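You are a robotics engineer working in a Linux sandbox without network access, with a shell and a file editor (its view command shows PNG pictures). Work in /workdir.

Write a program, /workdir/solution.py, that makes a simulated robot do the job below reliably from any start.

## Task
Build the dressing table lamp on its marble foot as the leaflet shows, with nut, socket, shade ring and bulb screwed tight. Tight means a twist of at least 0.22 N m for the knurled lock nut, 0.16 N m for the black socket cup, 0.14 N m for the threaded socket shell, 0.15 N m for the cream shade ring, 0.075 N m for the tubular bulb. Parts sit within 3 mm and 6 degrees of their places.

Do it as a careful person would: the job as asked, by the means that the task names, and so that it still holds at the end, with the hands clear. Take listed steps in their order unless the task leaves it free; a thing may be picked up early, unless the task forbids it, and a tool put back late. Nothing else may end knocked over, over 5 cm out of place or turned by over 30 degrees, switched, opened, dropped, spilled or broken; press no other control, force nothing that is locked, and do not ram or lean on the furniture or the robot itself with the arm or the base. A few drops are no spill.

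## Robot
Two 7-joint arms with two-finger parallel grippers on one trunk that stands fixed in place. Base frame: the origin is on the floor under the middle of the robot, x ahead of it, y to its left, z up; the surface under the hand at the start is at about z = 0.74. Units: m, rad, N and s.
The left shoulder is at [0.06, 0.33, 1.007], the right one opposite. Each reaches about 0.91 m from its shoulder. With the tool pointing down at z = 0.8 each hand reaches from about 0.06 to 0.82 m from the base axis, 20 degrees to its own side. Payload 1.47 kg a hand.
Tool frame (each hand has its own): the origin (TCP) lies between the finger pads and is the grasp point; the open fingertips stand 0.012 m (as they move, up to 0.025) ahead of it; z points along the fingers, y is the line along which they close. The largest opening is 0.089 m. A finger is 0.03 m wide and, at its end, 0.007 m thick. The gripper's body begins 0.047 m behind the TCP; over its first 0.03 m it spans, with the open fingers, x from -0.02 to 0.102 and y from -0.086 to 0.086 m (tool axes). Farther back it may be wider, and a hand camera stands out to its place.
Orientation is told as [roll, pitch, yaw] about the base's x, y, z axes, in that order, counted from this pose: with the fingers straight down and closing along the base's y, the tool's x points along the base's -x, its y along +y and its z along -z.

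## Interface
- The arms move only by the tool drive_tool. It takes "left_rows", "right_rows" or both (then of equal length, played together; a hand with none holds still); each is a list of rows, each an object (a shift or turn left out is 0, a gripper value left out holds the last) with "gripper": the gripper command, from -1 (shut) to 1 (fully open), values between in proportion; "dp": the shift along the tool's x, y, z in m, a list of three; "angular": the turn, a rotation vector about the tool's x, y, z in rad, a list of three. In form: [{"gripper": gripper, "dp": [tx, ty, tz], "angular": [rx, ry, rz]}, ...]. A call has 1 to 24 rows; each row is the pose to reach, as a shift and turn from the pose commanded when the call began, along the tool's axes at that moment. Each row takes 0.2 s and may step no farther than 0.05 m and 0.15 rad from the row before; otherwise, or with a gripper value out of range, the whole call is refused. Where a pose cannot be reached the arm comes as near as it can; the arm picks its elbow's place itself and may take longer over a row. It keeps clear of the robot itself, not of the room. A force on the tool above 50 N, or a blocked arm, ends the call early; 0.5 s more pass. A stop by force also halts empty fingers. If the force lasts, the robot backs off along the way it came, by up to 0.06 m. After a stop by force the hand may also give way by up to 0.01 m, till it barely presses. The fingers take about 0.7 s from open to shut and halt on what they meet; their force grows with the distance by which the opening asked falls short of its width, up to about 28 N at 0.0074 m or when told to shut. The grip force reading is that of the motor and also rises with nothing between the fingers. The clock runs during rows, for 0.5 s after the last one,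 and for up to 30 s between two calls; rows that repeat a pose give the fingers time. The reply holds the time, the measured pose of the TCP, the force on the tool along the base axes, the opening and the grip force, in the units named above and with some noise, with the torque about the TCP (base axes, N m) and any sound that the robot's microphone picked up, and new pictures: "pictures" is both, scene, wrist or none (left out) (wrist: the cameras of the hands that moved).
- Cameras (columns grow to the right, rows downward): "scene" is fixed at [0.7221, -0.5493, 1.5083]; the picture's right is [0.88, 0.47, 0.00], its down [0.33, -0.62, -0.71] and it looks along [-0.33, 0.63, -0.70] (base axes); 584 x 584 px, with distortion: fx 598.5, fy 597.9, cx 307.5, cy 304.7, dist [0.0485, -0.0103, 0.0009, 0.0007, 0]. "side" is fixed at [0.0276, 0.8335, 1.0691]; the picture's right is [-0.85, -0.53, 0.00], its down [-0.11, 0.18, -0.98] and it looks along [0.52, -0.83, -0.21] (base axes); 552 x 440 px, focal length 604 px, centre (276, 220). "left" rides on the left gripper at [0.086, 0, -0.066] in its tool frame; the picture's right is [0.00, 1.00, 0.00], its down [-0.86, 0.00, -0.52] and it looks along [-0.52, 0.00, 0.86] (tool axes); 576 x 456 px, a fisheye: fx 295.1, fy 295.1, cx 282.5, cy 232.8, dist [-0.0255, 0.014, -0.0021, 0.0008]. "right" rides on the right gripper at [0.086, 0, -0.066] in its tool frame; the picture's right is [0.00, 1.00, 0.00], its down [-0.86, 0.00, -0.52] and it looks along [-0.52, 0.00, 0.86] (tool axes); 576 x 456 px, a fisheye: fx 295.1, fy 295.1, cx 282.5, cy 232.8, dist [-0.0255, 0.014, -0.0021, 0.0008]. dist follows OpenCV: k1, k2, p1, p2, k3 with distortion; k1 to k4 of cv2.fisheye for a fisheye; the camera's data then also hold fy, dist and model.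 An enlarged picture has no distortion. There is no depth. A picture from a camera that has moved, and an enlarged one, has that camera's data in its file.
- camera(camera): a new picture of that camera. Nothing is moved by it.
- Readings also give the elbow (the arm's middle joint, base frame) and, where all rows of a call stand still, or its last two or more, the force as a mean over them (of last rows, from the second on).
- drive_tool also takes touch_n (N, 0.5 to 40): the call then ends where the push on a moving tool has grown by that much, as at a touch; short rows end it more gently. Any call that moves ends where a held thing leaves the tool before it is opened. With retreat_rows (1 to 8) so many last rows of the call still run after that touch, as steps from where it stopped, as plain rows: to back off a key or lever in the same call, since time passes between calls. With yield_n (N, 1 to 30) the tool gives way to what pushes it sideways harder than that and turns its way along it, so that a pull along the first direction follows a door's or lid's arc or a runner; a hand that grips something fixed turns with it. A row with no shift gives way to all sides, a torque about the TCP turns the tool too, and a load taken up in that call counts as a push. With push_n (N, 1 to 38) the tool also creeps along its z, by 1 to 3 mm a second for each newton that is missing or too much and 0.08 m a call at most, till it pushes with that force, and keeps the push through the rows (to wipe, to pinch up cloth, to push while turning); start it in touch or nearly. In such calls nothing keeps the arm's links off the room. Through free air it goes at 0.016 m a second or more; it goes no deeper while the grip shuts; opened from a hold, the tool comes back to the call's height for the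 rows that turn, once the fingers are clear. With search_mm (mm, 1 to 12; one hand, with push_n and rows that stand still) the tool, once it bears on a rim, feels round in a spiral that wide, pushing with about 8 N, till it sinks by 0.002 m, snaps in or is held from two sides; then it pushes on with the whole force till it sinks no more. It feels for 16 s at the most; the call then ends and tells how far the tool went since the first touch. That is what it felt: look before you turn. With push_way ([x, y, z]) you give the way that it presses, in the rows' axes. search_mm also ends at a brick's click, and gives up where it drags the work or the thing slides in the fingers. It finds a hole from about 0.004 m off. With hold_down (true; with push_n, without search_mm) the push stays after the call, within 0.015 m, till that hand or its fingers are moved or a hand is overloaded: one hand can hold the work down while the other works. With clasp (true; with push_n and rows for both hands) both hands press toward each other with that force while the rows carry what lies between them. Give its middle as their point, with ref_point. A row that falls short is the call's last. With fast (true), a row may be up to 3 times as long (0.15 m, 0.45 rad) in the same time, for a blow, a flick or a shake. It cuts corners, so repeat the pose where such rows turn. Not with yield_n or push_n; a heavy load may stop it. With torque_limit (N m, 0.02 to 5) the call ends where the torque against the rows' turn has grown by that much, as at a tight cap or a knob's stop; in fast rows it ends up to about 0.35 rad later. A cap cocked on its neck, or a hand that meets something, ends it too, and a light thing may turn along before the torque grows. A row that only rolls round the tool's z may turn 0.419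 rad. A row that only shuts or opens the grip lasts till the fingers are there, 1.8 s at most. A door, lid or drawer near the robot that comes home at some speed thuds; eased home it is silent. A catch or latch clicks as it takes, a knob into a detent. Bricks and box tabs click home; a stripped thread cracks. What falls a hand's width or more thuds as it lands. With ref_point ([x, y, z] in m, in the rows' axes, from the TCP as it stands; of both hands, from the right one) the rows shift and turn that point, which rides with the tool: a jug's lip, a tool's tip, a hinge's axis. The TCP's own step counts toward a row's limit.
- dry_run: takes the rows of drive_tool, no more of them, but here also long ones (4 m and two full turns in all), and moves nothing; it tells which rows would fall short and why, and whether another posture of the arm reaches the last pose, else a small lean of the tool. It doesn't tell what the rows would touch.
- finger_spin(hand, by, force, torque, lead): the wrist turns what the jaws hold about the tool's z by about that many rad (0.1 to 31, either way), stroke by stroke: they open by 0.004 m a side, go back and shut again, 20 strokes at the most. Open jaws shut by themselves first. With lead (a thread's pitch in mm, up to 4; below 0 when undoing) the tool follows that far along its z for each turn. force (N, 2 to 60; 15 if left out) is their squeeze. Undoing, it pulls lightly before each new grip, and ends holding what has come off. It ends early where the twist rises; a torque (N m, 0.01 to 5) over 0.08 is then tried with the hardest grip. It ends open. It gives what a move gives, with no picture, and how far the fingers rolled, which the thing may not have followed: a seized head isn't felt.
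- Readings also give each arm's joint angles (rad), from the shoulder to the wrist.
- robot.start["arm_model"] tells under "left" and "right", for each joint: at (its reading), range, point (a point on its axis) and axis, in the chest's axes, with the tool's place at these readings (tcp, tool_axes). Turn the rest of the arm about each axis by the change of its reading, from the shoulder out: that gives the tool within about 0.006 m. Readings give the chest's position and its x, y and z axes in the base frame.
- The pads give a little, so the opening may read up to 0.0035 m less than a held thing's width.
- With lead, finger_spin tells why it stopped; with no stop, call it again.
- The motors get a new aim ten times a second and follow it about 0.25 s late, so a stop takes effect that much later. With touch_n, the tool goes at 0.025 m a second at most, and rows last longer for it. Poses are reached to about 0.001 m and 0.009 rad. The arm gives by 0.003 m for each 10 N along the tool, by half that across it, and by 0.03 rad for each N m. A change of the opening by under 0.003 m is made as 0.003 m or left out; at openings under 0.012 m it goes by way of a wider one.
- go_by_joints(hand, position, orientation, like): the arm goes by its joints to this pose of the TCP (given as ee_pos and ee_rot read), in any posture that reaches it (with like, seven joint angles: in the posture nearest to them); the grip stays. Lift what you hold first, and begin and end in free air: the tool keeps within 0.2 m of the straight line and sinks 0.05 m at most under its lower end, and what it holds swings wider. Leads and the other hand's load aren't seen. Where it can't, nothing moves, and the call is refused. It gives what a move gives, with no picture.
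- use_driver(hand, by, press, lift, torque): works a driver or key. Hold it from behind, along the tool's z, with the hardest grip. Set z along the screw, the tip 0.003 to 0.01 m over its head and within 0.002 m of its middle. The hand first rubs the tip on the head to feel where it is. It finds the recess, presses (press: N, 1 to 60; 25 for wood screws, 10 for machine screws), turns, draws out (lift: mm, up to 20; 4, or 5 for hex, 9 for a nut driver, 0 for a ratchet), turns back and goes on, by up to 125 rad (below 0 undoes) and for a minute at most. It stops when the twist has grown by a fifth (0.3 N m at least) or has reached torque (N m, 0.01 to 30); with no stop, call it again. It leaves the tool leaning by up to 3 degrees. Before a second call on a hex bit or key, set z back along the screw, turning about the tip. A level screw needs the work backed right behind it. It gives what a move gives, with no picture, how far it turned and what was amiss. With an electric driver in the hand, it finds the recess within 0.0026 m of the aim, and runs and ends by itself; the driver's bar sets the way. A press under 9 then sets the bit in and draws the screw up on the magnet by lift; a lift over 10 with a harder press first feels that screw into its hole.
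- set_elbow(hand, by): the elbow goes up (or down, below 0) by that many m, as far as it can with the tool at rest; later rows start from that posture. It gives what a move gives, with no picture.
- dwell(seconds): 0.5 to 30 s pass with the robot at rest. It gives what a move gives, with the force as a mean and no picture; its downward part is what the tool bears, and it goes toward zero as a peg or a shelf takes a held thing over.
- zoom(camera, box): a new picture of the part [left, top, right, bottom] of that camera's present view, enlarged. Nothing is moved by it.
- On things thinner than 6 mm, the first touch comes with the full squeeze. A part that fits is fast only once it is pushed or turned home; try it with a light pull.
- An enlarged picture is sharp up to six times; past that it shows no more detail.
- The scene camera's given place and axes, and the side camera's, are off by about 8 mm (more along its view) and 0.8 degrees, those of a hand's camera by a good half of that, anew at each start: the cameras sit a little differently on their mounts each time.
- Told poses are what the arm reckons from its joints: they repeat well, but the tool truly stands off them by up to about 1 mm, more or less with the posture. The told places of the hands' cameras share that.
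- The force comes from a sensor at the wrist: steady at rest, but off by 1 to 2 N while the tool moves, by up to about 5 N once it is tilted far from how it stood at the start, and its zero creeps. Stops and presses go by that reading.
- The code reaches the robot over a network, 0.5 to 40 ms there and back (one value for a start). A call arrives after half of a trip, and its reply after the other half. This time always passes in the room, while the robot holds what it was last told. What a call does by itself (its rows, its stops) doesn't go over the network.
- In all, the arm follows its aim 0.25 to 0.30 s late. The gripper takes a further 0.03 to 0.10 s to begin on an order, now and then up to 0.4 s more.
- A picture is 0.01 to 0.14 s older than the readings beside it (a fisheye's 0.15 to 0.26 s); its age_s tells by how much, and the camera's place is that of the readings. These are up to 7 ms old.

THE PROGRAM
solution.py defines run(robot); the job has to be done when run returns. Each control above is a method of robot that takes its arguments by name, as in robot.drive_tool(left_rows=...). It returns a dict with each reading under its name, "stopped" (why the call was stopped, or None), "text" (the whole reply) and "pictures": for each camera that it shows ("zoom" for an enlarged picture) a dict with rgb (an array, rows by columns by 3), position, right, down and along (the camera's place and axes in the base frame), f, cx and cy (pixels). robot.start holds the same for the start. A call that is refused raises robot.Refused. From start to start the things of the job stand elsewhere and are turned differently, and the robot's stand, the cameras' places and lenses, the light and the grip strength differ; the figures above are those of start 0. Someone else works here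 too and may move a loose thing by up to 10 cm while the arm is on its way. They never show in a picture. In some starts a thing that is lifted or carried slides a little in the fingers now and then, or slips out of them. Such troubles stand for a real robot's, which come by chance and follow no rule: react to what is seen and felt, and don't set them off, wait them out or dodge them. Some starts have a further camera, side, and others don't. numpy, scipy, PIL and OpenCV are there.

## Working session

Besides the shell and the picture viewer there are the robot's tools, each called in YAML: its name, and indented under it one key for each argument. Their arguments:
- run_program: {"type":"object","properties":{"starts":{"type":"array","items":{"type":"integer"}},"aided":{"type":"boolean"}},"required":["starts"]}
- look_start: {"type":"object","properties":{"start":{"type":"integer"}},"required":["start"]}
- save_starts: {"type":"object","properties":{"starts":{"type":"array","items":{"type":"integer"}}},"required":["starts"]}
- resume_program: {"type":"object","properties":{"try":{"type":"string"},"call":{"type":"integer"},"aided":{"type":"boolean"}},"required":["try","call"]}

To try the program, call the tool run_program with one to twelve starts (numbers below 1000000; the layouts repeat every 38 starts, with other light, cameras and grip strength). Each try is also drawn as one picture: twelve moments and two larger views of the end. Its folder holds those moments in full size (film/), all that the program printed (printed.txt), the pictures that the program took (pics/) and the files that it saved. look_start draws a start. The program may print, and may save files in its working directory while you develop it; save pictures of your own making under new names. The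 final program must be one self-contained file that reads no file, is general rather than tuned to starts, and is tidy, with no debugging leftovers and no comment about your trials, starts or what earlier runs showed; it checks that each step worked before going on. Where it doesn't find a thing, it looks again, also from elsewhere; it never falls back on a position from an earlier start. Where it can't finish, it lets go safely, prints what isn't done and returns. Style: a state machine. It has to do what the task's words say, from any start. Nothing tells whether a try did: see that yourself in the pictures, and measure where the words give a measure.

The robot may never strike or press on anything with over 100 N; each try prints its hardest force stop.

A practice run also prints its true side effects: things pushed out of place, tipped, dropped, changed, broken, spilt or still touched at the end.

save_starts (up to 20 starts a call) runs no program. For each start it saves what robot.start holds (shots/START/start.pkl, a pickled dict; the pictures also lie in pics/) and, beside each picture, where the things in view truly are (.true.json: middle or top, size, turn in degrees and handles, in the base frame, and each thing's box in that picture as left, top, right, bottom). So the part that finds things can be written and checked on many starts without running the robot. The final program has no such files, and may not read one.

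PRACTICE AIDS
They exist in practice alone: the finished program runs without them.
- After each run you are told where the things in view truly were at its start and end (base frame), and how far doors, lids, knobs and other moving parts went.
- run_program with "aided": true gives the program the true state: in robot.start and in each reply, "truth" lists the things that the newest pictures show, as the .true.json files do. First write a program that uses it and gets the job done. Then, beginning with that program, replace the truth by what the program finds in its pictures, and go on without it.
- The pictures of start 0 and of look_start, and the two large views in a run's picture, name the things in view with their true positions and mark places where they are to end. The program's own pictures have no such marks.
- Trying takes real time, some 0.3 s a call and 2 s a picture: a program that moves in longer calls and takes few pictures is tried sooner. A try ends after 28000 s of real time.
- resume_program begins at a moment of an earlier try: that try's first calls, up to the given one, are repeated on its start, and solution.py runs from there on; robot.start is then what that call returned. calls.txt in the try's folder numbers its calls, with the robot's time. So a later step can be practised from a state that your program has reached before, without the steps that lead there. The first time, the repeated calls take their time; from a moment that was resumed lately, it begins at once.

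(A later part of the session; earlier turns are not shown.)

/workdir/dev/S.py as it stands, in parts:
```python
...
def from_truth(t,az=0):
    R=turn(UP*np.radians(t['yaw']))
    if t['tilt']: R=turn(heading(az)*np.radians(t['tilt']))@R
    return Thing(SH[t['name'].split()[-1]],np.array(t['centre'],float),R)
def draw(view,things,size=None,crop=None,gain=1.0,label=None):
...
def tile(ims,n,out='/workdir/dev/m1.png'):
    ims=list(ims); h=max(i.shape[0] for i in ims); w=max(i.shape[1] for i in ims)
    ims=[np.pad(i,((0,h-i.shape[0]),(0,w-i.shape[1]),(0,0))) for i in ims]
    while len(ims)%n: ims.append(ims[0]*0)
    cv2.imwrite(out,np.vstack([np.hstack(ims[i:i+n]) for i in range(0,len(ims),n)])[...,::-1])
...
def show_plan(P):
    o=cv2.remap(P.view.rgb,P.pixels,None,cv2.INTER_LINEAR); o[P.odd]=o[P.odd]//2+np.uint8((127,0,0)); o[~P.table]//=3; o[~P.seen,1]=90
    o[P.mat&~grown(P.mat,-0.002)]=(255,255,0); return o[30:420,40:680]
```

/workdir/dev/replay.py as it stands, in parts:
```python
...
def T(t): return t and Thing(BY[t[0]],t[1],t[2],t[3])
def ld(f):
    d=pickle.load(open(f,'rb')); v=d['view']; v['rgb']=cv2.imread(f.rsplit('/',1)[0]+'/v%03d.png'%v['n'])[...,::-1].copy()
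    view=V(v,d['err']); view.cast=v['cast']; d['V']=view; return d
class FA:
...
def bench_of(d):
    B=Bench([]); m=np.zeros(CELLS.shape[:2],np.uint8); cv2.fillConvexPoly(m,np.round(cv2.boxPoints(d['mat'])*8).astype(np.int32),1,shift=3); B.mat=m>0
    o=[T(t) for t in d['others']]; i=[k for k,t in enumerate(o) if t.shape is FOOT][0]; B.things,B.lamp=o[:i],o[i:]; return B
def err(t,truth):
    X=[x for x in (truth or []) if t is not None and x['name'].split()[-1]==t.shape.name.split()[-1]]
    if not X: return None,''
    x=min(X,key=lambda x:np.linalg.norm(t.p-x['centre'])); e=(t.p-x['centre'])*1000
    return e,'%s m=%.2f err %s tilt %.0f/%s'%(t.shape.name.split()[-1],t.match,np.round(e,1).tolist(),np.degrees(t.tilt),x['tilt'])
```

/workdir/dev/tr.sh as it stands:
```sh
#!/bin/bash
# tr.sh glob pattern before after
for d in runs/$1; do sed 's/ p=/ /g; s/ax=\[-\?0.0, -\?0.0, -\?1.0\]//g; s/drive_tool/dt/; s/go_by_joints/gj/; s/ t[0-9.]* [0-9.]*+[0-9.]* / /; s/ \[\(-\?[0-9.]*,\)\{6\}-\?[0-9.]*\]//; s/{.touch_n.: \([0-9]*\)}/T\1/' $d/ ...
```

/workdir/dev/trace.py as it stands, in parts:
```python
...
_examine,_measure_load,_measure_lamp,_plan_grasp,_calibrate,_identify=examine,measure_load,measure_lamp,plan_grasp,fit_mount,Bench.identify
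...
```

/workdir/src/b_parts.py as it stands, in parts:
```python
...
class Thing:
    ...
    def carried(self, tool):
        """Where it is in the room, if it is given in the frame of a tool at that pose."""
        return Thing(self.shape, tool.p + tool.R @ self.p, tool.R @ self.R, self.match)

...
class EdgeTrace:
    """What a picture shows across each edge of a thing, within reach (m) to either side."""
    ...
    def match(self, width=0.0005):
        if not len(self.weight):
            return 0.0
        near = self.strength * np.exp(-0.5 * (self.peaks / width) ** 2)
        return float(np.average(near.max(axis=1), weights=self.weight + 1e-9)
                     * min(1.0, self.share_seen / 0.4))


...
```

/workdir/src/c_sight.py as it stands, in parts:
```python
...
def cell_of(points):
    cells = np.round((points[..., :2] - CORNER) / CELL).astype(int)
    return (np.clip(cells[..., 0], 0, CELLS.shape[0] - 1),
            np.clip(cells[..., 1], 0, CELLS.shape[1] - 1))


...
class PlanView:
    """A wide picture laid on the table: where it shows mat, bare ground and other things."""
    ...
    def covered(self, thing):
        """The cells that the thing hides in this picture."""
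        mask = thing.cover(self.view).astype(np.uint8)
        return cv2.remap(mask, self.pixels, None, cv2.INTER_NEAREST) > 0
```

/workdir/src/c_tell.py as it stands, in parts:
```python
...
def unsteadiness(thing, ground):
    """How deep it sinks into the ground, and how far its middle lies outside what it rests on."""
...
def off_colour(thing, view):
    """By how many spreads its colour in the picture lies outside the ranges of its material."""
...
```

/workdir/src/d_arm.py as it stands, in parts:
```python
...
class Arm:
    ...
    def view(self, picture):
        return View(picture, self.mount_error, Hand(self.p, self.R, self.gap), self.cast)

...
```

View /workdir/dev/m1.png

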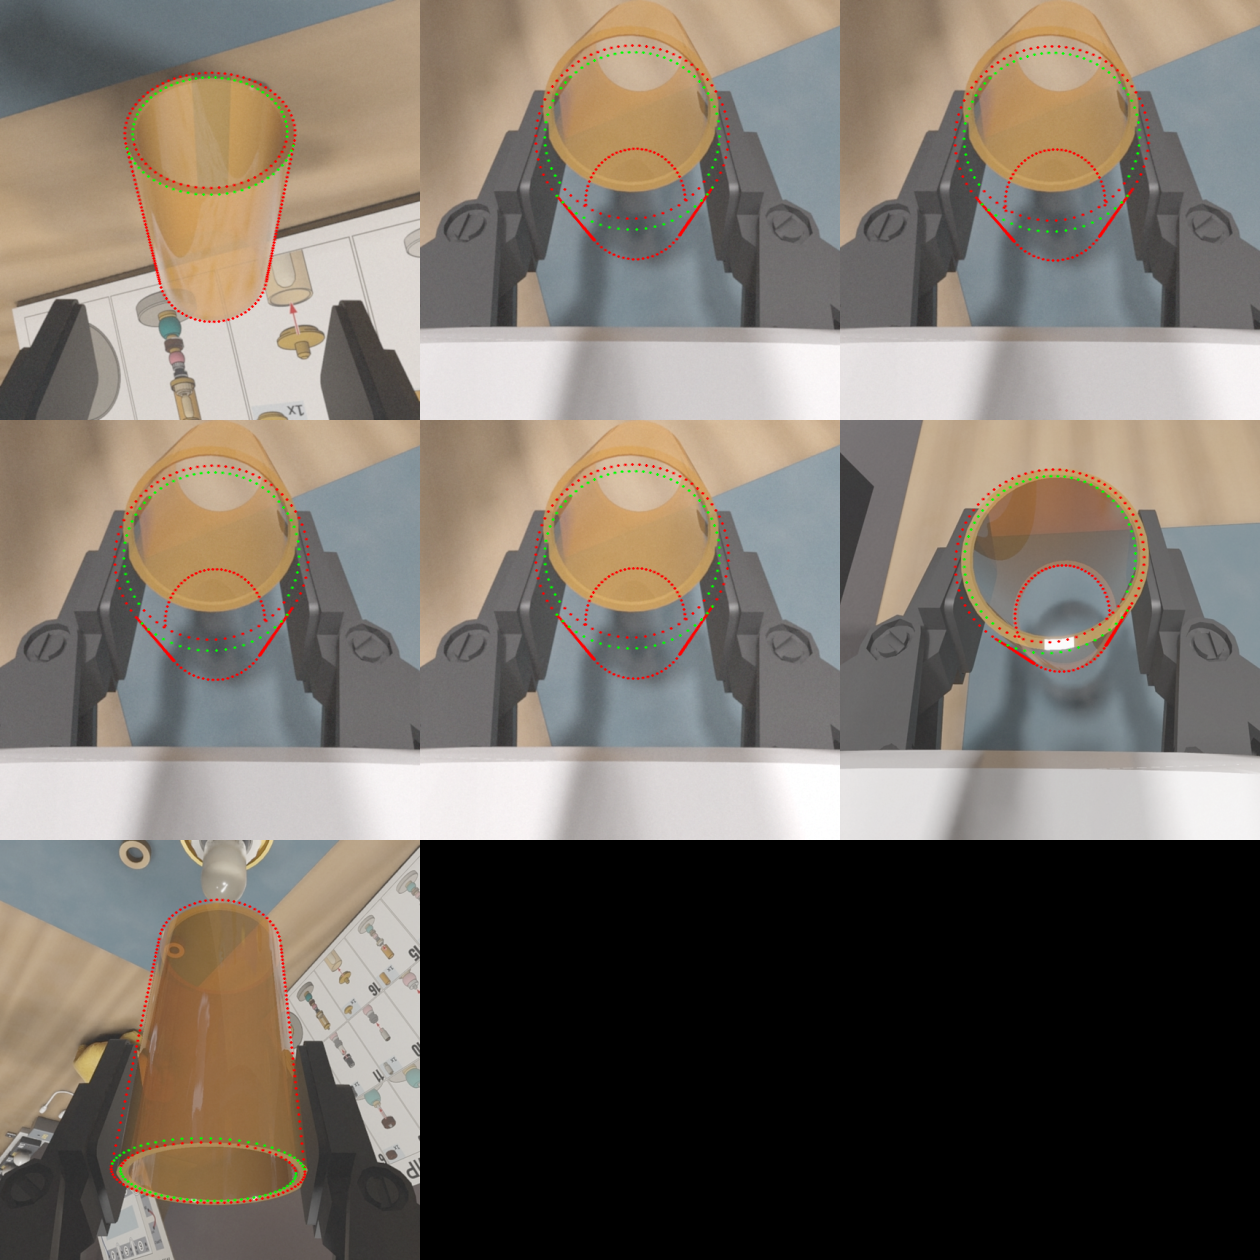

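```bash
cd /workdir; for s in 14 33; do awk '/APPROACH lock nut troubles 0/{f=1} /===== SCREW lock nut/{f=0} f' runs/020_start$s/log.txt | grep '^#' | grep -v "CHOOSE\|RECOVER" | sed 's/ p=/ /g' | cut -c1-200 | awk '{k=$2 $3; if(k==p && $3=="SURVEY") next; p=k; print}' | grep -v "missing\|SURVEY" | head -42; echo; grep "found nut" runs/020_start$s/log.txt | head -2; done
```

```text
# ===== APPROACH lock nut troubles 0
# grasp right [ 0.6211 -0.2614  0.7721] [ 2.7635 -0.9117 -0.3174] firm 2.2 open 36 down [0.2605 0.1467 0.7752] [ 3.7726 -1.2     0.    ]
# examine nut [636.0, -259.5, 753.0] ax=[0.705, -0.22, 0.674] m=0.69 -> nut [656.0, -226.1, 754.2] ax=[-0.865, 0.495, -0.077] m=0.60 ERR [243.0, -295.1, 0.2] tilt 86/0 yaw -2.0
# ===== APPROACH lock nut troubles 0
# !!!!! TROUBLE there is no way to take the lock nut
# found nut [674.0, -302.5, 754.2] ax=[-0.463, -0.88, 0.102] m=0.65 ERR [261.0, -371.5, 0.2] tilt 84/0 yaw -2.0
# ===== APPROACH lock nut troubles 1
# grasp right [ 0.6659 -0.318   0.766 ] [ 4.2283 -1.1683  0.    ] firm 5.2 open 44 down [0.4946 0.1991 0.7784] [4.0252 0.     0.    ]
# examine nut [674.0, -302.5, 754.2] ax=[-0.463, -0.88, 0.102] m=0.65 -> nut [692.6, -300.1, 754.4] ax=[0.284, 0.927, 0.244] m=0.51 ERR [279.6, -369.1, 0.4] tilt 76/0 yaw -2.0
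# ===== APPROACH lock nut troubles 1
# !!!!! TROUBLE there is no way to take the lock nut
# !!!!! TROUBLE the mat and the table are not in view
# found bulb [270.8, -412.3, 774.0] ax=[0.0, 0.0, 1.0] m=0.65 ERR [-0.2, 1.7, -0.0] tilt 0/0 yaw -80.0
# found nut [676.7, -293.0, 753.0] ax=[-0.299, -0.954, 0.004] m=0.64 ERR [263.7, -362.0, -1.0] tilt 90/0 yaw -2.0
# ===== APPROACH lock nut troubles 3
# grasp right [ 0.6734 -0.3033  0.77  ] [ 4.4091 -0.7666  0.    ] firm 6.1 open 44 down [0.4852 0.2016 0.7784] [5.596 0.25  0.   ]
# examine nut [676.7, -293.0, 753.0] ax=[-0.299, -0.954, 0.004] m=0.64 -> None ERR [263.7, -362.0, -1.0] tilt 90/0 yaw -2.0
# !!!!! TROUBLE the lock nut is not where it was
# found nut [780.3, -368.4, 755.1] ax=[-0.566, -0.79, 0.235] m=0.56 ERR [367.3, -437.4, 1.1] tilt 76/0 yaw -2.0
# found nut [725.5, -58.6, 753.6] ax=[0.829, -0.157, 0.537] m=0.54 ERR [312.5, -127.6, -0.4] tilt 58/0 yaw -2.0
# found nut [814.8, -385.7, 754.6] ax=[-0.528, -0.823, 0.21] m=0.60 ERR [401.8, -454.7, 0.6] tilt 78/0 yaw -2.0
# found nut [746.9, -321.8, 753.3] ax=[0.303, 0.95, -0.07] m=0.65 ERR [333.9, -390.8, -0.7] tilt 86/0 yaw -2.0
# ===== APPROACH lock nut troubles 4
# !!!!! TROUBLE the lock nut is hard to come by
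# ===== APPROACH lock nut troubles 5
# !!!!! TROUBLE there is no way to take the lock nut
# ===== APPROACH lock nut troubles 6
# !!!!! TROUBLE there is no way to take the lock nut
# found nut [415.5, 69.8, 754.0] ax=[0.0, 0.0, 1.0] m=0.73 ERR [2.5, 0.8, -0.0] tilt 0/0 yaw -2.0
# found bulb [270.7, -412.4, 774.0] ax=[0.0, 0.0, 1.0] m=0.65 ERR [-0.3, 1.6, -0.0] tilt 0/0 yaw -80.0
# ===== APPROACH lock nut troubles 7
# grasp left [0.4155 0.0698 0.7753] [ 3.1412 -0.      0.    ] firm 4.8 open 44
# examine nut [415.5, 69.8, 754.0] ax=[0.0, 0.0, 1.0] m=0.73 -> nut [413.4, 67.9, 754.0] ax=[0.0, 0.0, 1.0] m=0.80 ERR [0.4, -1.1, -0.0] tilt 0/0 yaw -2.0
# ===== PICK lock nut troubles 7
# ===== ALIGN lock nut troubles 7
# load nut [0.3, -0.0, 21.6] ax=[0.0, 0.0, -1.0] m=0.00 -> nut [-0.5, -0.2, 21.7] ax=[-0.0, -0.0, -1.0] m=0.83 ERR [0.3, -1.1, 0.2] tilt 0/0 yaw 99.0
# lamp end [393.6, -86.3, 891.0] ax=[0.0, 0.0, 1.0] m=0.00 -> end [393.2, -85.9, 891.0] ax=[-0.0, 0.0, 1.0] m=0.83 
# ===== PUT_ON lock nut troubles 7

# found nut p=[413.8, 67.4, 754.0] ax=[0.0, 0.0, 1.0] m=0.75 ERR [0.8, -1.6, -0.0] tilt 0/0 yaw -2.0
# found nut p=[636.0, -259.5, 753.0] ax=[0.705, -0.22, 0.674] m=0.69 ERR [223.0, -328.5, -1.0] tilt 48/0 yaw -2.0
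# ===== APPROACH lock nut troubles 0
# !!!!! TROUBLE there is no way to take the lock nut
# found nut [845.3, -146.6, 753.8] ax=[0.113, 0.992, -0.052] m=0.66 ERR [361.3, -356.6, -0.2] tilt 87/0 yaw -33.0
# ===== APPROACH lock nut troubles 1
# grasp right [ 0.8323 -0.1546  0.7752] [ 1.4674 -0.0336 -0.5232] firm 0.9 open 40 down [0.411  0.3367 0.7818] [ 4.2278 -1.      0.    ]
# examine nut [845.3, -146.6, 753.8] ax=[0.113, 0.992, -0.052] m=0.66 -> nut [862.2, -127.2, 756.1] ax=[-0.595, 0.731, 0.333] m=0.59 ERR [378.2, -337.2, 2.1] tilt 71/0 yaw -33.0
# ===== APPROACH lock nut troubles 1
# !!!!! TROUBLE there is no way to take the lock nut
# found nut [851.6, -146.8, 753.3] ax=[0.026, -1.0, 0.012] m=0.62 ERR [367.6, -356.8, -0.7] tilt 89/0 yaw -33.0
# ===== APPROACH lock nut troubles 2
# grasp right [ 0.8398 -0.1574  0.7742] [ 1.6075  0.0058 -0.5236] firm 0.9 open 36 down [0.411  0.3367 0.7818] [ 4.2278 -1.      0.    ]
# examine nut [851.6, -146.8, 753.3] ax=[0.026, -1.0, 0.012] m=0.62 -> None ERR [367.6, -356.8, -0.7] tilt 89/0 yaw -33.0
# !!!!! TROUBLE the lock nut is not where it was
# found nut [839.8, -129.4, 753.9] ax=[0.889, 0.053, 0.454] m=0.51 ERR [355.8, -339.4, -0.1] tilt 63/0 yaw -33.0
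# found nut [878.7, -151.1, 754.8] ax=[0.087, 0.992, -0.087] m=0.61 ERR [394.7, -361.1, 0.8] tilt 85/0 yaw -33.0
# ===== APPROACH lock nut troubles 3
# !!!!! TROUBLE there is no way to take the lock nut
# found nut [878.1, -151.8, 754.5] ax=[0.11, 0.989, -0.096] m=0.57 ERR [394.1, -361.8, 0.5] tilt 84/0 yaw -33.0
# found nut [823.4, 155.1, 753.5] ax=[0.817, 0.034, 0.576] m=0.59 ERR [339.4, -54.9, -0.5] tilt 55/0 yaw -33.0
# found nut [931.8, -167.6, 753.9] ax=[-0.218, -0.963, 0.161] m=0.66 ERR [447.8, -377.6, -0.1] tilt 81/0 yaw -33.0
# ===== APPROACH lock nut troubles 4
# !!!!! TROUBLE the lock nut is hard to come by
# ===== APPROACH lock nut troubles 5
# !!!!! TROUBLE there is no way to take the lock nut
# found nut [482.9, 208.8, 754.0] ax=[0.0, 0.0, 1.0] m=0.72 ERR [-1.1, -1.2, -0.0] tilt 0/0 yaw -33.0
# ===== APPROACH lock nut troubles 6
# grasp left [0.4829 0.2088 0.7753] [ 3.1422 -0.      0.    ] firm 4.8 open 44
# examine nut [482.9, 208.8, 754.0] ax=[0.0, 0.0, 1.0] m=0.72 -> nut [486.9, 209.8, 754.0] ax=[0.0, 0.0, 1.0] m=0.77 ERR [2.9, -0.2, -0.0] tilt 0/0 yaw -33.0
# ===== PICK lock nut troubles 6
# ===== ALIGN lock nut troubles 6
# load nut [-0.3, 0.0, 22.4] ax=[0.0, 0.0, -1.0] m=0.00 -> nut [-0.7, 1.2, 22.6] ax=[-0.001, 0.0, -1.0] m=0.82 ERR [1.3, 0.4, 0.8] tilt 0/0 yaw 53.0
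# lamp end [545.1, 65.2, 891.0] ax=[0.0, 0.0, 1.0] m=0.00 -> end [545.0, 65.2, 891.0] ax=[-0.0, 0.0, 1.0] m=0.85 
# ===== PUT_ON lock nut troubles 6

# found nut p=[486.4, 210.8, 754.0] ax=[0.0, 0.0, 1.0] m=0.71 ERR [2.4, 0.8, 0.0] tilt 0/0 yaw -33.0
# found nut p=[790.9, -107.3, 752.7] ax=[0.707, -0.021, 0.707] m=0.68 ERR [306.9, -317.3, -1.3] tilt 45/0 yaw -33.0
```

```bash
cd /workdir; for s in 14 33 10; do echo "--- $s"; grep -n '^#' runs/020_start$s/log.txt | grep "=====\|found\|missing\|TROUBLE\|examine" | grep -v "CHOOSE\|RECOVER\|PICK\|ALIGN\|PUT_ON\|CHECK\|CALIB" | sed 's/ p=/ /g; s/ax=\[0.0, 0.0, 1.0\]//g' | awk -F'#' '{print $1 $2}' | cut -c1-150 | awk '/found/ && /tilt 0\/0/ && !/nut|shell|spacer/ {next} /examine/ && /tilt 0\/0/ && !/None|nut/ {next} /APPROACH/ {next} {print}' | head -44; done
```

```text
--- 14
1: ===== CLEAR_VIEW brass plinth troubles 0
6: ===== FIND_FOOT brass plinth troubles 0
56: ===== SURVEY brass plinth troubles 0
84: found stand [471.4, -327.1, 756.5]  m=0.88 
88: found stand [372.1, -236.7, 754.5]  m=0.83 
89: found spacer [503.2, 2.8, 754.0]  m=0.80 ERR [0.2, -2.2, -0.0] tilt 0/0 yaw 22.0
91: found spacer [444.0, 118.2, 754.0]  m=0.77 ERR [1.0, -1.8, -0.0] tilt 0/0 yaw -67.0
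94: found nut [413.8, 67.4, 754.0]  m=0.75 ERR [0.8, -1.6, -0.0] tilt 0/0 yaw -2.0
96: found core [210.4, -95.2, 750.7] ax=[-0.995, -0.096, -0.013] m=0.64 spin=95.7 ERR [-0.6, -0.2, 0.7] tilt 91/90 yaw -84.0
97: found shell [261.0, -356.5, 767.0]  m=0.62 ERR [-2.0, -0.5, -0.0] tilt 0/0 yaw 130.0
98: found cup [189.4, -147.4, 752.0] ax=[-0.0, -0.0, -1.0] m=0.53 spin=77.3 ERR [-0.6, 0.6, -0.0] tilt 180/180 yaw 113.0
99: missing ['bulb']
101: ===== SURVEY brass plinth troubles 0
112: found cup [190.6, -145.8, 752.0] ax=[-0.0, -0.0, -1.0] m=0.60 spin=-134.4 ERR [0.6, 2.2, -0.0] tilt 180/180 yaw 113.0
113: missing ['bulb']
115: ===== SURVEY brass plinth troubles 0
123: missing ['bulb']
125: ===== SURVEY brass plinth troubles 0
137: missing ['bulb']
139: ===== SURVEY brass plinth troubles 0
150: missing ['bulb']
152: ===== SURVEY brass plinth troubles 0
166: found nut [636.0, -259.5, 753.0] ax=[0.705, -0.22, 0.674] m=0.69 ERR [223.0, -328.5, -1.0] tilt 48/0 yaw -2.0
168: missing []
170: ===== SURVEY brass plinth troubles 0
182: missing []
184: ===== SURVEY brass plinth troubles 0
196: missing []
214: !!!!! TROUBLE the brass plinth has slipped out of the fingers
218: ===== INSPECT brass plinth troubles 1
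235: ===== SURVEY brass plinth troubles 1
251: found plinth [240.1, 41.6, 749.8] ax=[-0.352, 0.01, 0.936] m=0.65 ERR [1.1, -1.4, -4.2] tilt 21/23 yaw 5.0
252: missing []
254: ===== SURVEY brass plinth troubles 1
267: missing []
269: ===== SURVEY brass plinth troubles 1
282: missing ['bulb']
284: ===== SURVEY brass plinth troubles 1
301: missing ['bulb']
303: ===== SURVEY brass plinth troubles 1
317: missing ['bulb']
319: ===== SURVEY brass plinth troubles 1
333: missing ['bulb']
335: ===== SURVEY brass plinth troubles 1
--- 33
1: ===== CLEAR_VIEW brass plinth troubles 0
6: ===== FIND_FOOT brass plinth troubles 0
56: ===== SURVEY brass plinth troubles 0
89: found stand [521.1, -85.0, 754.5]  m=0.84 
92: found shell [653.5, -134.0, 767.0]  m=0.72 ERR [-2.5, -2.0, -0.0] tilt 0/0 yaw 2.0
94: found nut [486.4, 210.8, 754.0]  m=0.71 ERR [2.4, 0.8, 0.0] tilt 0/0 yaw -33.0
96: found spacer [460.6, 303.7, 754.0]  m=0.67 ERR [3.6, 0.7, 0.0] tilt 0/0 yaw -173.0
97: found chimney [745.1, -63.7, 764.2] ax=[-0.993, 0.116, -0.005] m=0.77 ERR [-0.9, -3.7, 0.2] tilt 90/90 yaw -96.0
98: found crown [707.7, 248.5, 759.8] ax=[0.347, -0.004, 0.938] m=0.79 ERR [3.7, -2.5, -0.2] tilt 20/20 yaw 147.0
99: found spacer [701.6, 133.6, 750.5] ax=[0.542, -0.008, 0.84] m=0.74 ERR [1.6, -2.4, 0.5] tilt 33/33 yaw 132.0
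101: found stand [619.7, -176.3, 756.5]  m=0.67 
105: missing []
107: ===== SURVEY brass plinth troubles 0
124: missing []
126: ===== SURVEY brass plinth troubles 0
138: missing []
140: ===== SURVEY brass plinth troubles 0
153: missing []
155: ===== SURVEY brass plinth troubles 0
167: found spacer [698.4, 133.9, 750.5] ax=[0.54, -0.012, 0.842] m=0.75 ERR [-1.6, -2.1, 0.5] tilt 33/33 yaw 132.0
169: missing []
171: ===== SURVEY brass plinth troubles 0
192: found nut [790.9, -107.3, 752.7] ax=[0.707, -0.021, 0.707] m=0.68 ERR [306.9, -317.3, -1.3] tilt 45/0 yaw -33.0
193: missing []
331: examine spacer [698.4, 133.9, 750.5] ax=[0.54, -0.012, 0.842] m=0.75 -> spacer [701.5, 136.1, 750.5] ax=[0.544, -0.011, 0.839] m=0.84 ERR [1.5, 0
337: ===== SET_DOWN brass spacer troubles 0
409: !!!!! TROUBLE there is no way to take the lock nut
413: ===== SURVEY lock nut troubles 1
428: found nut [845.3, -146.6, 753.8] ax=[0.113, 0.992, -0.052] m=0.66 ERR [361.3, -356.6, -0.2] tilt 87/0 yaw -33.0
429: missing []
437: examine nut [845.3, -146.6, 753.8] ax=[0.113, 0.992, -0.052] m=0.66 -> nut [862.2, -127.2, 756.1] ax=[-0.595, 0.731, 0.333] m=0.59 ERR [378.2, -3
440: !!!!! TROUBLE there is no way to take the lock nut
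444: ===== SURVEY lock nut troubles 2
446: ===== SURVEY lock nut troubles 2
463: found nut [851.6, -146.8, 753.3] ax=[0.026, -1.0, 0.012] m=0.62 ERR [367.6, -356.8, -0.7] tilt 89/0 yaw -33.0
464: missing []
472: examine nut [851.6, -146.8, 753.3] ax=[0.026, -1.0, 0.012] m=0.62 -> None ERR [367.6, -356.8, -0.7] tilt 89/0 yaw -33.0
473: !!!!! TROUBLE the lock nut is not where it was
475: ===== SURVEY lock nut troubles 3
491: found nut [839.8, -129.4, 753.9] ax=[0.889, 0.053, 0.454] m=0.51 ERR [355.8, -339.4, -0.1] tilt 63/0 yaw -33.0
492: missing []
494: ===== SURVEY lock nut troubles 3
502: found nut [878.7, -151.1, 754.8] ax=[0.087, 0.992, -0.087] m=0.61 ERR [394.7, -361.1, 0.8] tilt 85/0 yaw -33.0
503: missing []
--- 10
1: ===== CLEAR_VIEW brass plinth troubles 0
6: ===== FIND_FOOT brass plinth troubles 0
56: ===== SURVEY brass plinth troubles 0
90: found stand [519.2, -226.1, 756.5]  m=0.89 
94: found stand [420.3, -135.1, 754.5]  m=0.84 
101: found nut [306.9, 18.7, 754.0]  m=0.73 ERR [-1.1, 1.7, 0.0] tilt 0/0 yaw 102.0
102: found spacer [322.8, 183.5, 754.0]  m=0.68 ERR [0.8, 1.5, -0.0] tilt 0/0 yaw -36.0
103: found spacer [600.0, 172.6, 750.8] ax=[0.582, -0.007, 0.813] m=0.78 ERR [1.0, -2.4, -0.2] tilt 36/36 yaw 59.0
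104: found shell [303.1, -309.9, 758.0]  m=0.58 ERR [-4.9, 2.1, -0.0] tilt 0/0 yaw 24.0
105: found cup [688.1, 116.7, 756.6] ax=[0.733, 0.165, 0.66] m=0.56 spin=-173.9 ERR [440.1, 288.7, 4.6] tilt 49/180 yaw -2.0
106: missing ['bulb']
108: ===== SURVEY brass plinth troubles 0
134: found spacer [600.7, 176.8, 750.8] ax=[0.582, 0.007, 0.813] m=0.73 ERR [1.7, 1.8, -0.2] tilt 36/36 yaw 59.0
135: found cup [251.2, -171.5, 751.9] ax=[-0.0, -0.0, -1.0] m=0.64 spin=-19.8 ERR [3.2, 0.5, -0.1] tilt 180/180 yaw -2.0
136: found shell [311.5, -310.8, 758.0]  m=0.60 ERR [3.5, 1.2, -0.0] tilt 0/0 yaw 24.0
137: missing []
139: ===== SURVEY brass plinth troubles 0
162: missing []
164: ===== SURVEY brass plinth troubles 0
181: missing []
183: ===== SURVEY brass plinth troubles 0
204: found spacer [598.2, 172.1, 750.8] ax=[0.579, -0.006, 0.815] m=0.77 ERR [-0.8, -2.9, -0.2] tilt 35/36 yaw 59.0
206: missing ['socket shell']
208: ===== SURVEY brass plinth troubles 0
236: found spacer [600.1, 176.3, 750.8] ax=[0.578, 0.006, 0.816] m=0.63 ERR [1.1, 1.3, -0.2] tilt 35/36 yaw 59.0
237: found shell [679.4, 197.5, 764.0] ax=[0.611, 0.148, 0.778] m=0.51 ERR [371.4, 509.5, 6.0] tilt 39/0 yaw 24.0
238: missing []
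240: ===== SURVEY brass plinth troubles 0
254: found shell [791.8, 275.7, 756.2] ax=[0.524, -0.832, -0.182] m=0.56 ERR [483.8, 587.7, -1.8] tilt 100/0 yaw 24.0
255: missing []
257: ===== SURVEY brass plinth troubles 0
280: found spacer [602.2, 171.9, 750.8] ax=[0.58, -0.006, 0.814] m=0.78 ERR [3.2, -3.1, -0.2] tilt 35/36 yaw 59.0
281: missing ['socket shell']
354: examine spacer [322.8, 183.5, 754.0]  m=0.68 -> None ERR [-49.2, -25.5, -0.0] tilt 0/0 yaw -42.0
355: !!!!! TROUBLE the brass spacer is not where it was
357: ===== SURVEY brass spacer troubles 1
377: found spacer [372.3, 209.3, 754.0]  m=0.80 ERR [0.3, 0.3, 0.0] tilt 0/0 yaw -42.0
378: found spacer [600.4, 172.1, 750.8] ax=[0.576, -0.007, 0.817] m=0.76 ERR [1.4, -2.9, -0.2] tilt 35/36 yaw 59.0
379: missing ['socket shell']
381: ===== SURVEY brass spacer troubles 1
395: missing ['socket shell']
397: ===== SURVEY brass spacer troubles 1
418: found shell [299.8, -289.4, 772.9] ax=[-0.007, -0.572, 0.821] m=0.50 ERR [-8.2, 22.6, 14.9] tilt 35/0 yaw 24.0
419: missing []
```

```bash
cd /workdir/dev; export OMP_NUM_THREADS=1; cat sv.py; cat > t31.py <<'E'
from replay import *
ims=[]
for run,name,ks in (('14','lock nut',[5]),('33','lock nut',[5]),('10','socket shell',[4,7])):
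    fs=sorted(glob.glob('../runs/020_start%s/v*_plan.pkl'%run),key=lambda f:int(f.split('/v')[-1].split('_')[0]))
    for k in ks:
        d=ld(fs[k]); P=PlanView(d['V']); prev=ld(fs[k-1]); 
        t=[x for x in prev['truth']+d['truth'] if x['name'].split()[-1]==name.split()[-1]]
        t=from_truth(t[0]) if t else None
        o=show_plan(P).copy()
        if t is not None:
            c=cell_of(t.p); cv2.circle(o,(int(c[1])-40,int(c[0])-30),14,(0,255,0),1); cells=P.covered(t); print(run,k,P.view.p,t.p,cells.sum(),P.bare[cells].mean())
        ims+=[o,cv2.resize(d['V'].rgb,None,fx=.855,fy=.855)]
tile(ims,2)
E
python3 t31.py
```

```text
"""replay the surveys of traced runs offline: python3 sv.py '017*' [first-n]"""
from replay import *
import re,os
def pictures(dr):
    vs=sorted(glob.glob(dr+'/v[0-9]*.png'),key=lambda f:int(re.findall(r'v(\d+)\.png',f)[0])); ps=sorted([p for p in glob.glob(dr+'/pics/*.png') if '/000_' not in p],key=lambda f:int(f.split('/')[-1].split('_')[0]))
    return {int(re.findall(r'v(\d+)\.png',v)[0]):p for v,p in zip(vs,ps)}
def surveys(dr):
    P=pictures(dr)
    for f in sorted(glob.glob(dr+'/v*_plan.pkl')):
        d=ld(f); n=d['view']['n']+1; Z=[]
        while n in P and 'zoom' in P[n]:
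            v=View(load(P[n]),d['err'],d['V'].blockers[0],d['V'].cast); Z.append(v); n+=1
        yield f,d,Z
def centre_dir(v): return unit(v.R@np.r_[(np.array(v.rgb.shape[1::-1])/2-v.c)/v.f,1])
if __name__=='__main__':
    ims=[]; bad=0; tot=0
    for dr in sorted(glob.glob('../runs/'+sys.argv[1])):
        B=Bench([]); where={}; EXP=[s.shape for s in LEAFLET]+STANDS; TR={}; t0=time.time()
        for f,d,Z in surveys(dr):
            if len(d['lamp'])>1 or d['view']['n']>125: break
            B.lamp=[T(t) for t in d['lamp']]; P=PlanView(d['V']); B.take_in(P)
            for z in Z: z.cast=P.cast
            if not Z: continue
            def zoom(pt,r): return max(Z,key=lambda v:centre_dir(v)@unit(pt-v.p))
            n=len(B.things); B.identify(P,zoom,EXP)
            for th in B.things:
                if th not in where: where[th]=zoom(th.p,0)
            for x in d['truth'] or []: TR[x['name'],tuple(x['centre'])]=x
        print(dr[8:],'missing',[m.name for m in B.missing(EXP)],round(time.time()-t0))
        for th in B.things:
            e,s=err(th,list(TR.values())); tot+=1
            if e is None and 'stand' in th.shape.name:
                if not any(np.linalg.norm(th.p-x['centre'])<0.02 for x in TR.values()): continue
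                s='stand on a part'
            elif e is not None:
                a,b=map(float,s.split()[-1].split('/'))
                if np.linalg.norm(e)<5 and (abs(a-b)<10 or th.shape.symmetric and abs(180-a-b)<10): continue
            bad+=1; print('    ',s or th.shape.name,np.round(th.p,3)); ims.append(draw(where[th],[th],size=300,crop=0.06,label=dr[8:]+th.shape.name))
    print(bad,tot)
    if ims: tile(ims,5)
14 5 [ 0.1906 -0.3892  1.176 ] [0.413 0.069 0.754] 271 0.6715867158671587
33 5 [ 0.3381 -0.2308  1.1829] [0.484 0.21  0.754] 267 0.5468164794007491
10 4 [0.2412 0.3369 1.1856] [ 0.308 -0.312  0.758] 681 0.4023494860499266
10 7 [0.2182 0.0454 1.1853] [ 0.308 -0.312  0.758] 450 0.2577777777777778
```

View /workdir/dev/m1.png

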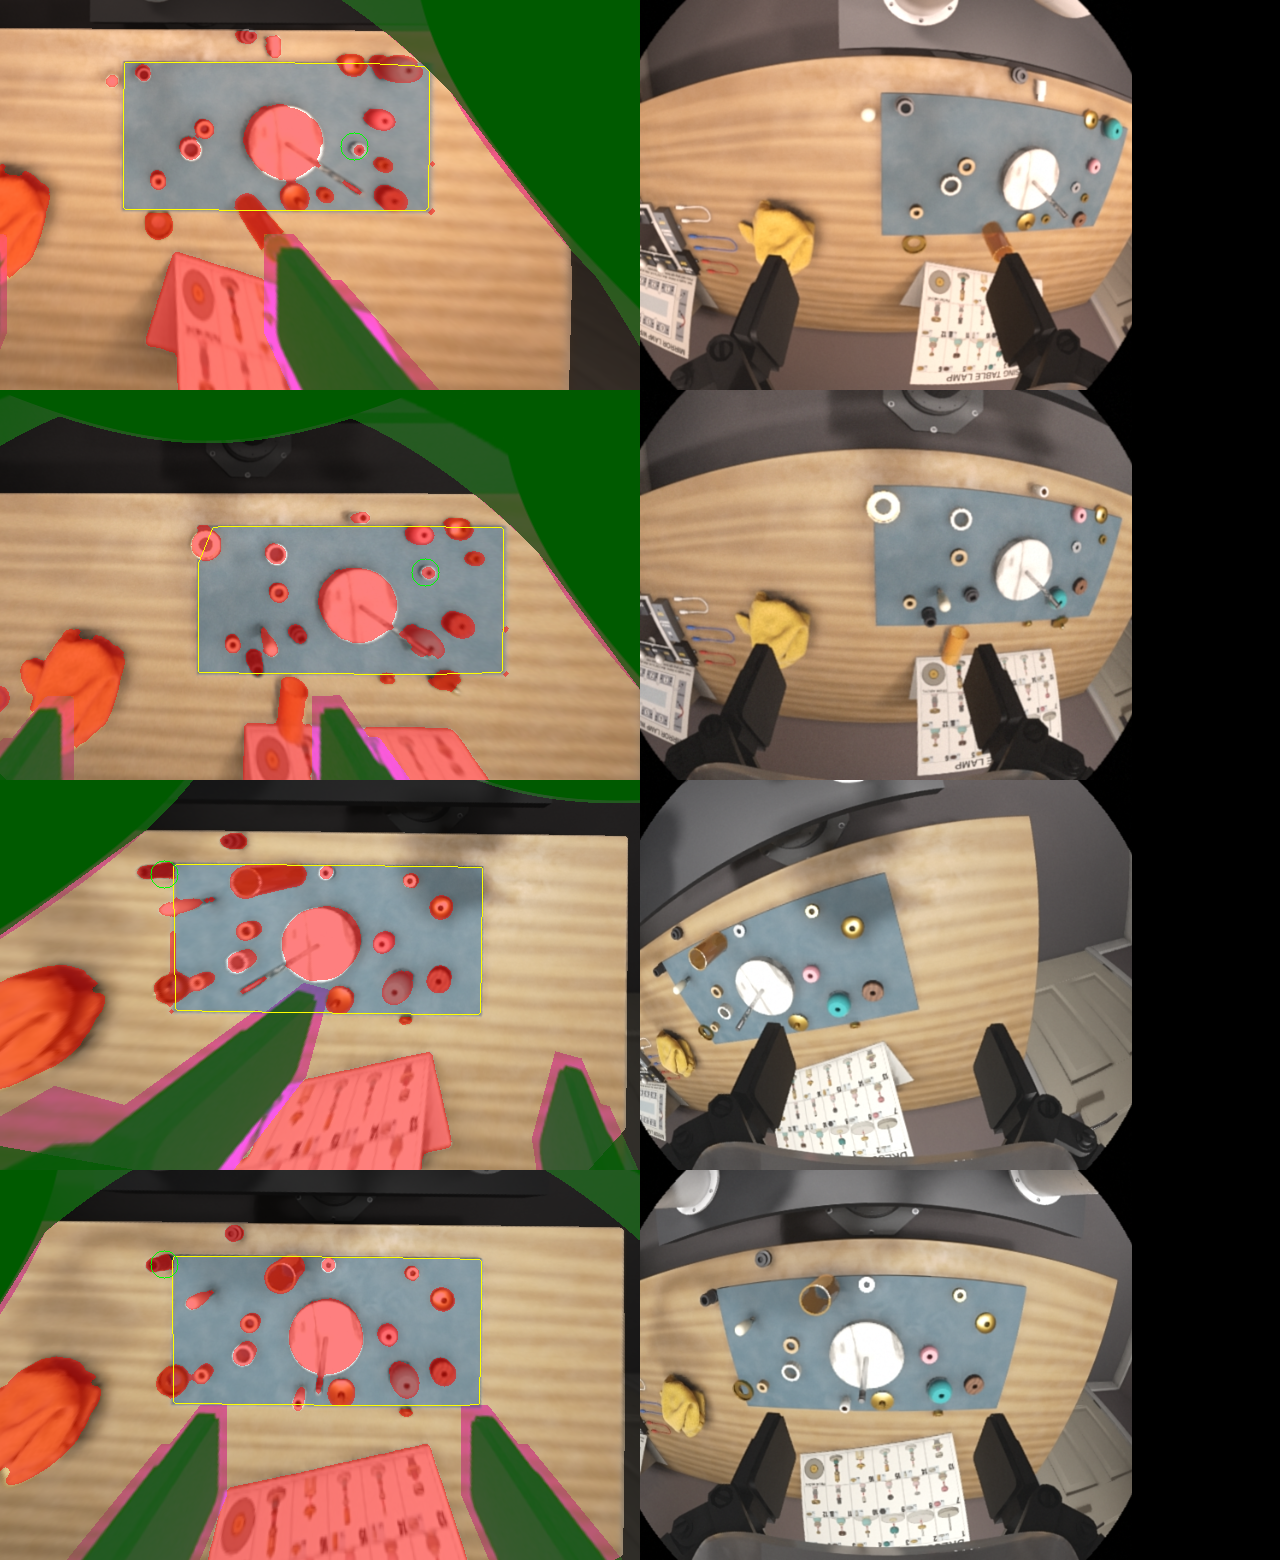

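```bash
cd /workdir; for s in 10 33; do grep -n "shell" runs/020_start$s/log.txt | grep "examine\|found\|TROUBLE" | sed 's/ p=/ /g; s/ax=\[0.0, 0.0, 1.0\]//g' | cut -c1-210; done;  dev/tr.sh '020_start7' 'TROUBLE the teal ball did not' 12 22 200
```

```text
104:# found shell [303.1, -309.9, 758.0]  m=0.58 ERR [-4.9, 2.1, -0.0] tilt 0/0 yaw 24.0
136:# found shell [311.5, -310.8, 758.0]  m=0.60 ERR [3.5, 1.2, -0.0] tilt 0/0 yaw 24.0
237:# found shell [679.4, 197.5, 764.0] ax=[0.611, 0.148, 0.778] m=0.51 ERR [371.4, 509.5, 6.0] tilt 39/0 yaw 24.0
254:# found shell [791.8, 275.7, 756.2] ax=[0.524, -0.832, -0.182] m=0.56 ERR [483.8, 587.7, -1.8] tilt 100/0 yaw 24.0
418:# found shell [299.8, -289.4, 772.9] ax=[-0.007, -0.572, 0.821] m=0.50 ERR [-8.2, 22.6, 14.9] tilt 35/0 yaw 24.0
480:# found shell [791.6, 275.7, 756.3] ax=[0.524, -0.832, -0.182] m=0.56 ERR [483.6, 587.7, -1.7] tilt 100/0 yaw 24.0
561:# found shell [744.5, -73.7, 764.1] ax=[0.615, 0.145, 0.775] m=0.59 ERR [436.5, 238.3, 6.1] tilt 39/0 yaw 24.0
905:# examine shell [744.5, -73.7, 764.1] ax=[0.615, 0.145, 0.775] m=0.59 -> None ERR [436.5, 238.3, 6.1] tilt 39/0 yaw 24.0
906:# !!!!! TROUBLE the socket shell is not where it was
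965:# found shell [791.9, 275.7, 756.2] ax=[0.525, -0.832, -0.182] m=0.56 ERR [483.9, 587.7, -1.8] tilt 100/0 yaw 24.0
1125:# found shell [744.8, -73.9, 764.1] ax=[0.615, 0.147, 0.775] m=0.53 ERR [436.8, 238.1, 6.1] tilt 39/0 yaw 24.0
1166:# examine shell [744.8, -73.9, 764.1] ax=[0.615, 0.147, 0.775] m=0.53 -> None ERR [436.8, 238.1, 6.1] tilt 39/0 yaw 24.0
1167:# !!!!! TROUBLE the socket shell is not where it was
1225:# found shell [792.2, 275.8, 756.2] ax=[0.525, -0.832, -0.182] m=0.55 ERR [484.2, 587.8, -1.8] tilt 101/0 yaw 24.0
1280:# found shell [829.6, 302.6, 756.2] ax=[0.535, -0.825, -0.185] m=0.56 ERR [521.6, 614.6, -1.8] tilt 101/0 yaw 24.0
1385:# found shell [310.6, -311.7, 758.0]  m=0.51 ERR [2.6, 0.3, -0.0] tilt 0/0 yaw 24.0
1424:# examine shell [310.6, -311.7, 758.0]  m=0.51 -> shell [308.2, -311.8, 758.1]  m=0.54 ERR [0.2, 0.2, 0.1] tilt 0/0 yaw 24.0
92:# found shell [653.5, -134.0, 767.0]  m=0.72 ERR [-2.5, -2.0, -0.0] tilt 0/0 yaw 2.0
768:# examine shell [653.5, -134.0, 767.0]  m=0.72 -> None ERR [16.5, -59.0, -0.0] tilt 0/0 yaw -1.0
769:# !!!!! TROUBLE the socket shell is not where it was
802:# found shell [635.5, -76.2, 767.0]  m=0.75 ERR [-1.5, -1.2, -0.0] tilt 0/0 yaw -1.0
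811:# examine shell [635.5, -76.2, 767.0]  m=0.75 -> shell [636.8, -76.4, 766.9]  m=0.71 ERR [-0.2, -1.4, -0.1] tilt 0/0 yaw -1.0
7: 131 dt l  [0.5123,0.0512,0.7829] [-0.001,-0.55,2.589] [0.1,0.0,-0.1] 0.05  
7: 132 dt l  [0.5121,0.0511,0.8302] [0.0,-0.548,2.588] [0.6,0.4,-1.4] 0.05  
7: # ===== ALIGN teal ball troubles 0
7: 133 dt l  [0.5123,0.0505,0.9551] [0.0,-0.548,2.588] [0.5,0.5,-1.3] 0.05  
7: 134 gj l  [0.4462,-0.0832,0.9764] [-0.002,-0.551,-2.91] [0.4,0.5,-1.2] 0.05  
7: 135 dt l  [0.4461,-0.0834,0.976] [-0.002,-0.55,-2.911] [0.4,0.5,-1.2] 0.05  
7: # load ball [6.0, 0.0, 14.9] ax=[-0.523, 0.0, -0.853] m=0.00 -> ball [6.1, -1.0, 16.6] ax=[-0.563, 0.008, -0.826] m=0.73 ERR [-1.5, 0.8, -1.4] tilt 3/2 yaw -2.0
7: # lamp end [443.6, -84.0, 891.0]  m=0.00 -> end [442.9, -83.9, 891.0]  m=0.88 
7: # ===== PUT_ON teal ball troubles 0
7: 138 dt l  [0.447,-0.084,0.9414] [0.009,-0.599,-2.909] [0.5,0.8,-0.9] 0.05  
7: 139 dt l T8 [0.4471,-0.0842,0.9234] [0.009,-0.597,-2.909] [-0.3,0.4,0.2] 0.05 stopped in row 16 (left hand): TOUCH 
7: 140 dt l T8 [0.4471,-0.0843,0.9233] [0.009,-0.595,-2.909] [-0.3,0.4,0.2] 0.05 stopped in row 5 (left hand): TOUCH 
7: # !!!!! TROUBLE the teal ball did not go down
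7: # ===== RECOVER teal ball troubles 1
7: 141 dt l  [0.447,-0.0846,0.9568] [0.009,-0.599,-2.91] [0.4,0.4,-1.3] 0.05  
7: # ===== ALIGN teal ball troubles 1
7: 142 dt l  [0.4465,-0.0844,0.9814] [0.009,-0.599,-2.91] [0.4,0.8,-1.4] 0.05  
7: 143 gj l  [0.4441,-0.0793,0.9772] [0.009,-0.595,-1.608] [-0.1,-0.1,-1.1] 0.05  
7: 144 dt l  [0.4443,-0.0796,0.9772] [0.009,-0.595,-1.609] [-0.1,-0.1,-1.1] 0.05  
7: # load ball [6.1, -1.0, 16.6] ax=[-0.563, 0.008, -0.826] m=0.73 -> ball [7.6, 0.4, 14.1] ax=[-0.426, 0.053, -0.903] m=0.82 ERR [0.8, 0.8, 0.3] tilt 9/9 yaw 73.0
7: # !!!!! TROUBLE the teal ball has slid in the fingers
7: # ===== PUT_BACK teal ball troubles 2
7: # ===== SET_DOWN teal ball troubles 2
7: 146 gj l  [0.335,0.1807,0.9567] [-0.004,-0.44,2.646] [0.4,0.2,-1.5] 0.05  
7: 147 dt l  [0.3349,0.1805,0.8317] [-0.002,-0.44,2.647] [0.3,0.3,-1.6] 0.05  
7: # load ball [7.6, 0.4, 14.1] ax=[-0.426, 0.053, -0.903] m=0.82 -> ball [7.2, -1.1, 14.5] ax=[-0.429, 0.052, -0.902] m=0.78 ERR [-0.3, 1.3, 0.5] tilt 3/3 yaw -43.0
7: 149 dt l  [0.3351,0.1796,0.7953] [0.058,-0.443,2.644] [0.3,0.3,-1.4] 0.05  
7: 150 dt l T4 [0.3361,0.1795,0.7835] [0.058,-0.441,2.642] [0.5,0.5,-0.4] 0.05 stopped in row 11 (left hand): TOUCH 
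7: 151 dt l  [0.3361,0.1794,0.7835] [0.058,-0.441,2.642] [0.4,0.4,-0.5] 0.0672  
7: 152 dt l  [0.3355,0.1796,0.8309] [0.058,-0.441,2.642] [0.5,0.2,-0.2] 0.0672  
7: # ===== CHOOSE teal ball troubles 2
7: # ===== APPROACH teal ball troubles 2
7: # grasp left [0.3386 0.1784 0.7824] [2.642 0.55  0.   ] firm 8.4 open 67
7: 153 dt l  [0.3352,0.1797,0.8809] [0.058,-0.441,2.642] [0.3,0.4,-0.4] 0.0672  
7: 154 gj l  [0.3385,0.1783,0.8802] [-0.002,-0.55,2.641] [0.4,0.7,-0.3] 0.0672  
```

```bash
cd /workdir/dev; export OMP_NUM_THREADS=1; cat > t32.py <<'E'
from replay import *
ims=[]
for f in sorted(glob.glob('../runs/020_start10/v*_examine.pkl')):
    d=ld(f)
    if d['got'] and 'shell' in d['got'][0]:
        t=T(d['got']); B=bench_of(d); print(f,t.match,'raw',EdgeTrace(t,d['V'],0.0015).match(),'col',off_colour(t,d['V']),'unst',unsteadiness(t,B.ground)); ims+=[draw(d['V'],[],size=420,gain=1.8),draw(d['V'],[t],size=420,gain=1.8)]
for f in sorted(glob.glob('../runs/020_start7/v1[345]*_load.pkl'))[:4]:
    d=ld(f); a=FA(d); t=T(d['got']).carried(a.pose); ims+=[draw(d['V'],[t],size=420,gain=1.8)]; print(f,err(t,d['truth']))
tile(ims,3)
E
python3 t32.py
```

```text
../runs/020_start10/v1124_examine.pkl 0.5448265032746422 raw 0.7448265031911174 col 0.0 unst 0.008930840396592532
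../runs/020_start7/v136_load.pkl (array([-1.5367,  0.7603, -1.363 ]), 'ball m=0.73 err [-1.5, 0.8, -1.4] tilt 3/2')
../runs/020_start7/v145_load.pkl (array([0.804 , 0.7697, 0.2739]), 'ball m=0.82 err [0.8, 0.8, 0.3] tilt 9/9')
../runs/020_start7/v148_load.pkl (array([-0.2574,  1.3003,  0.4508]), 'ball m=0.78 err [-0.3, 1.3, 0.5] tilt 3/3')
```

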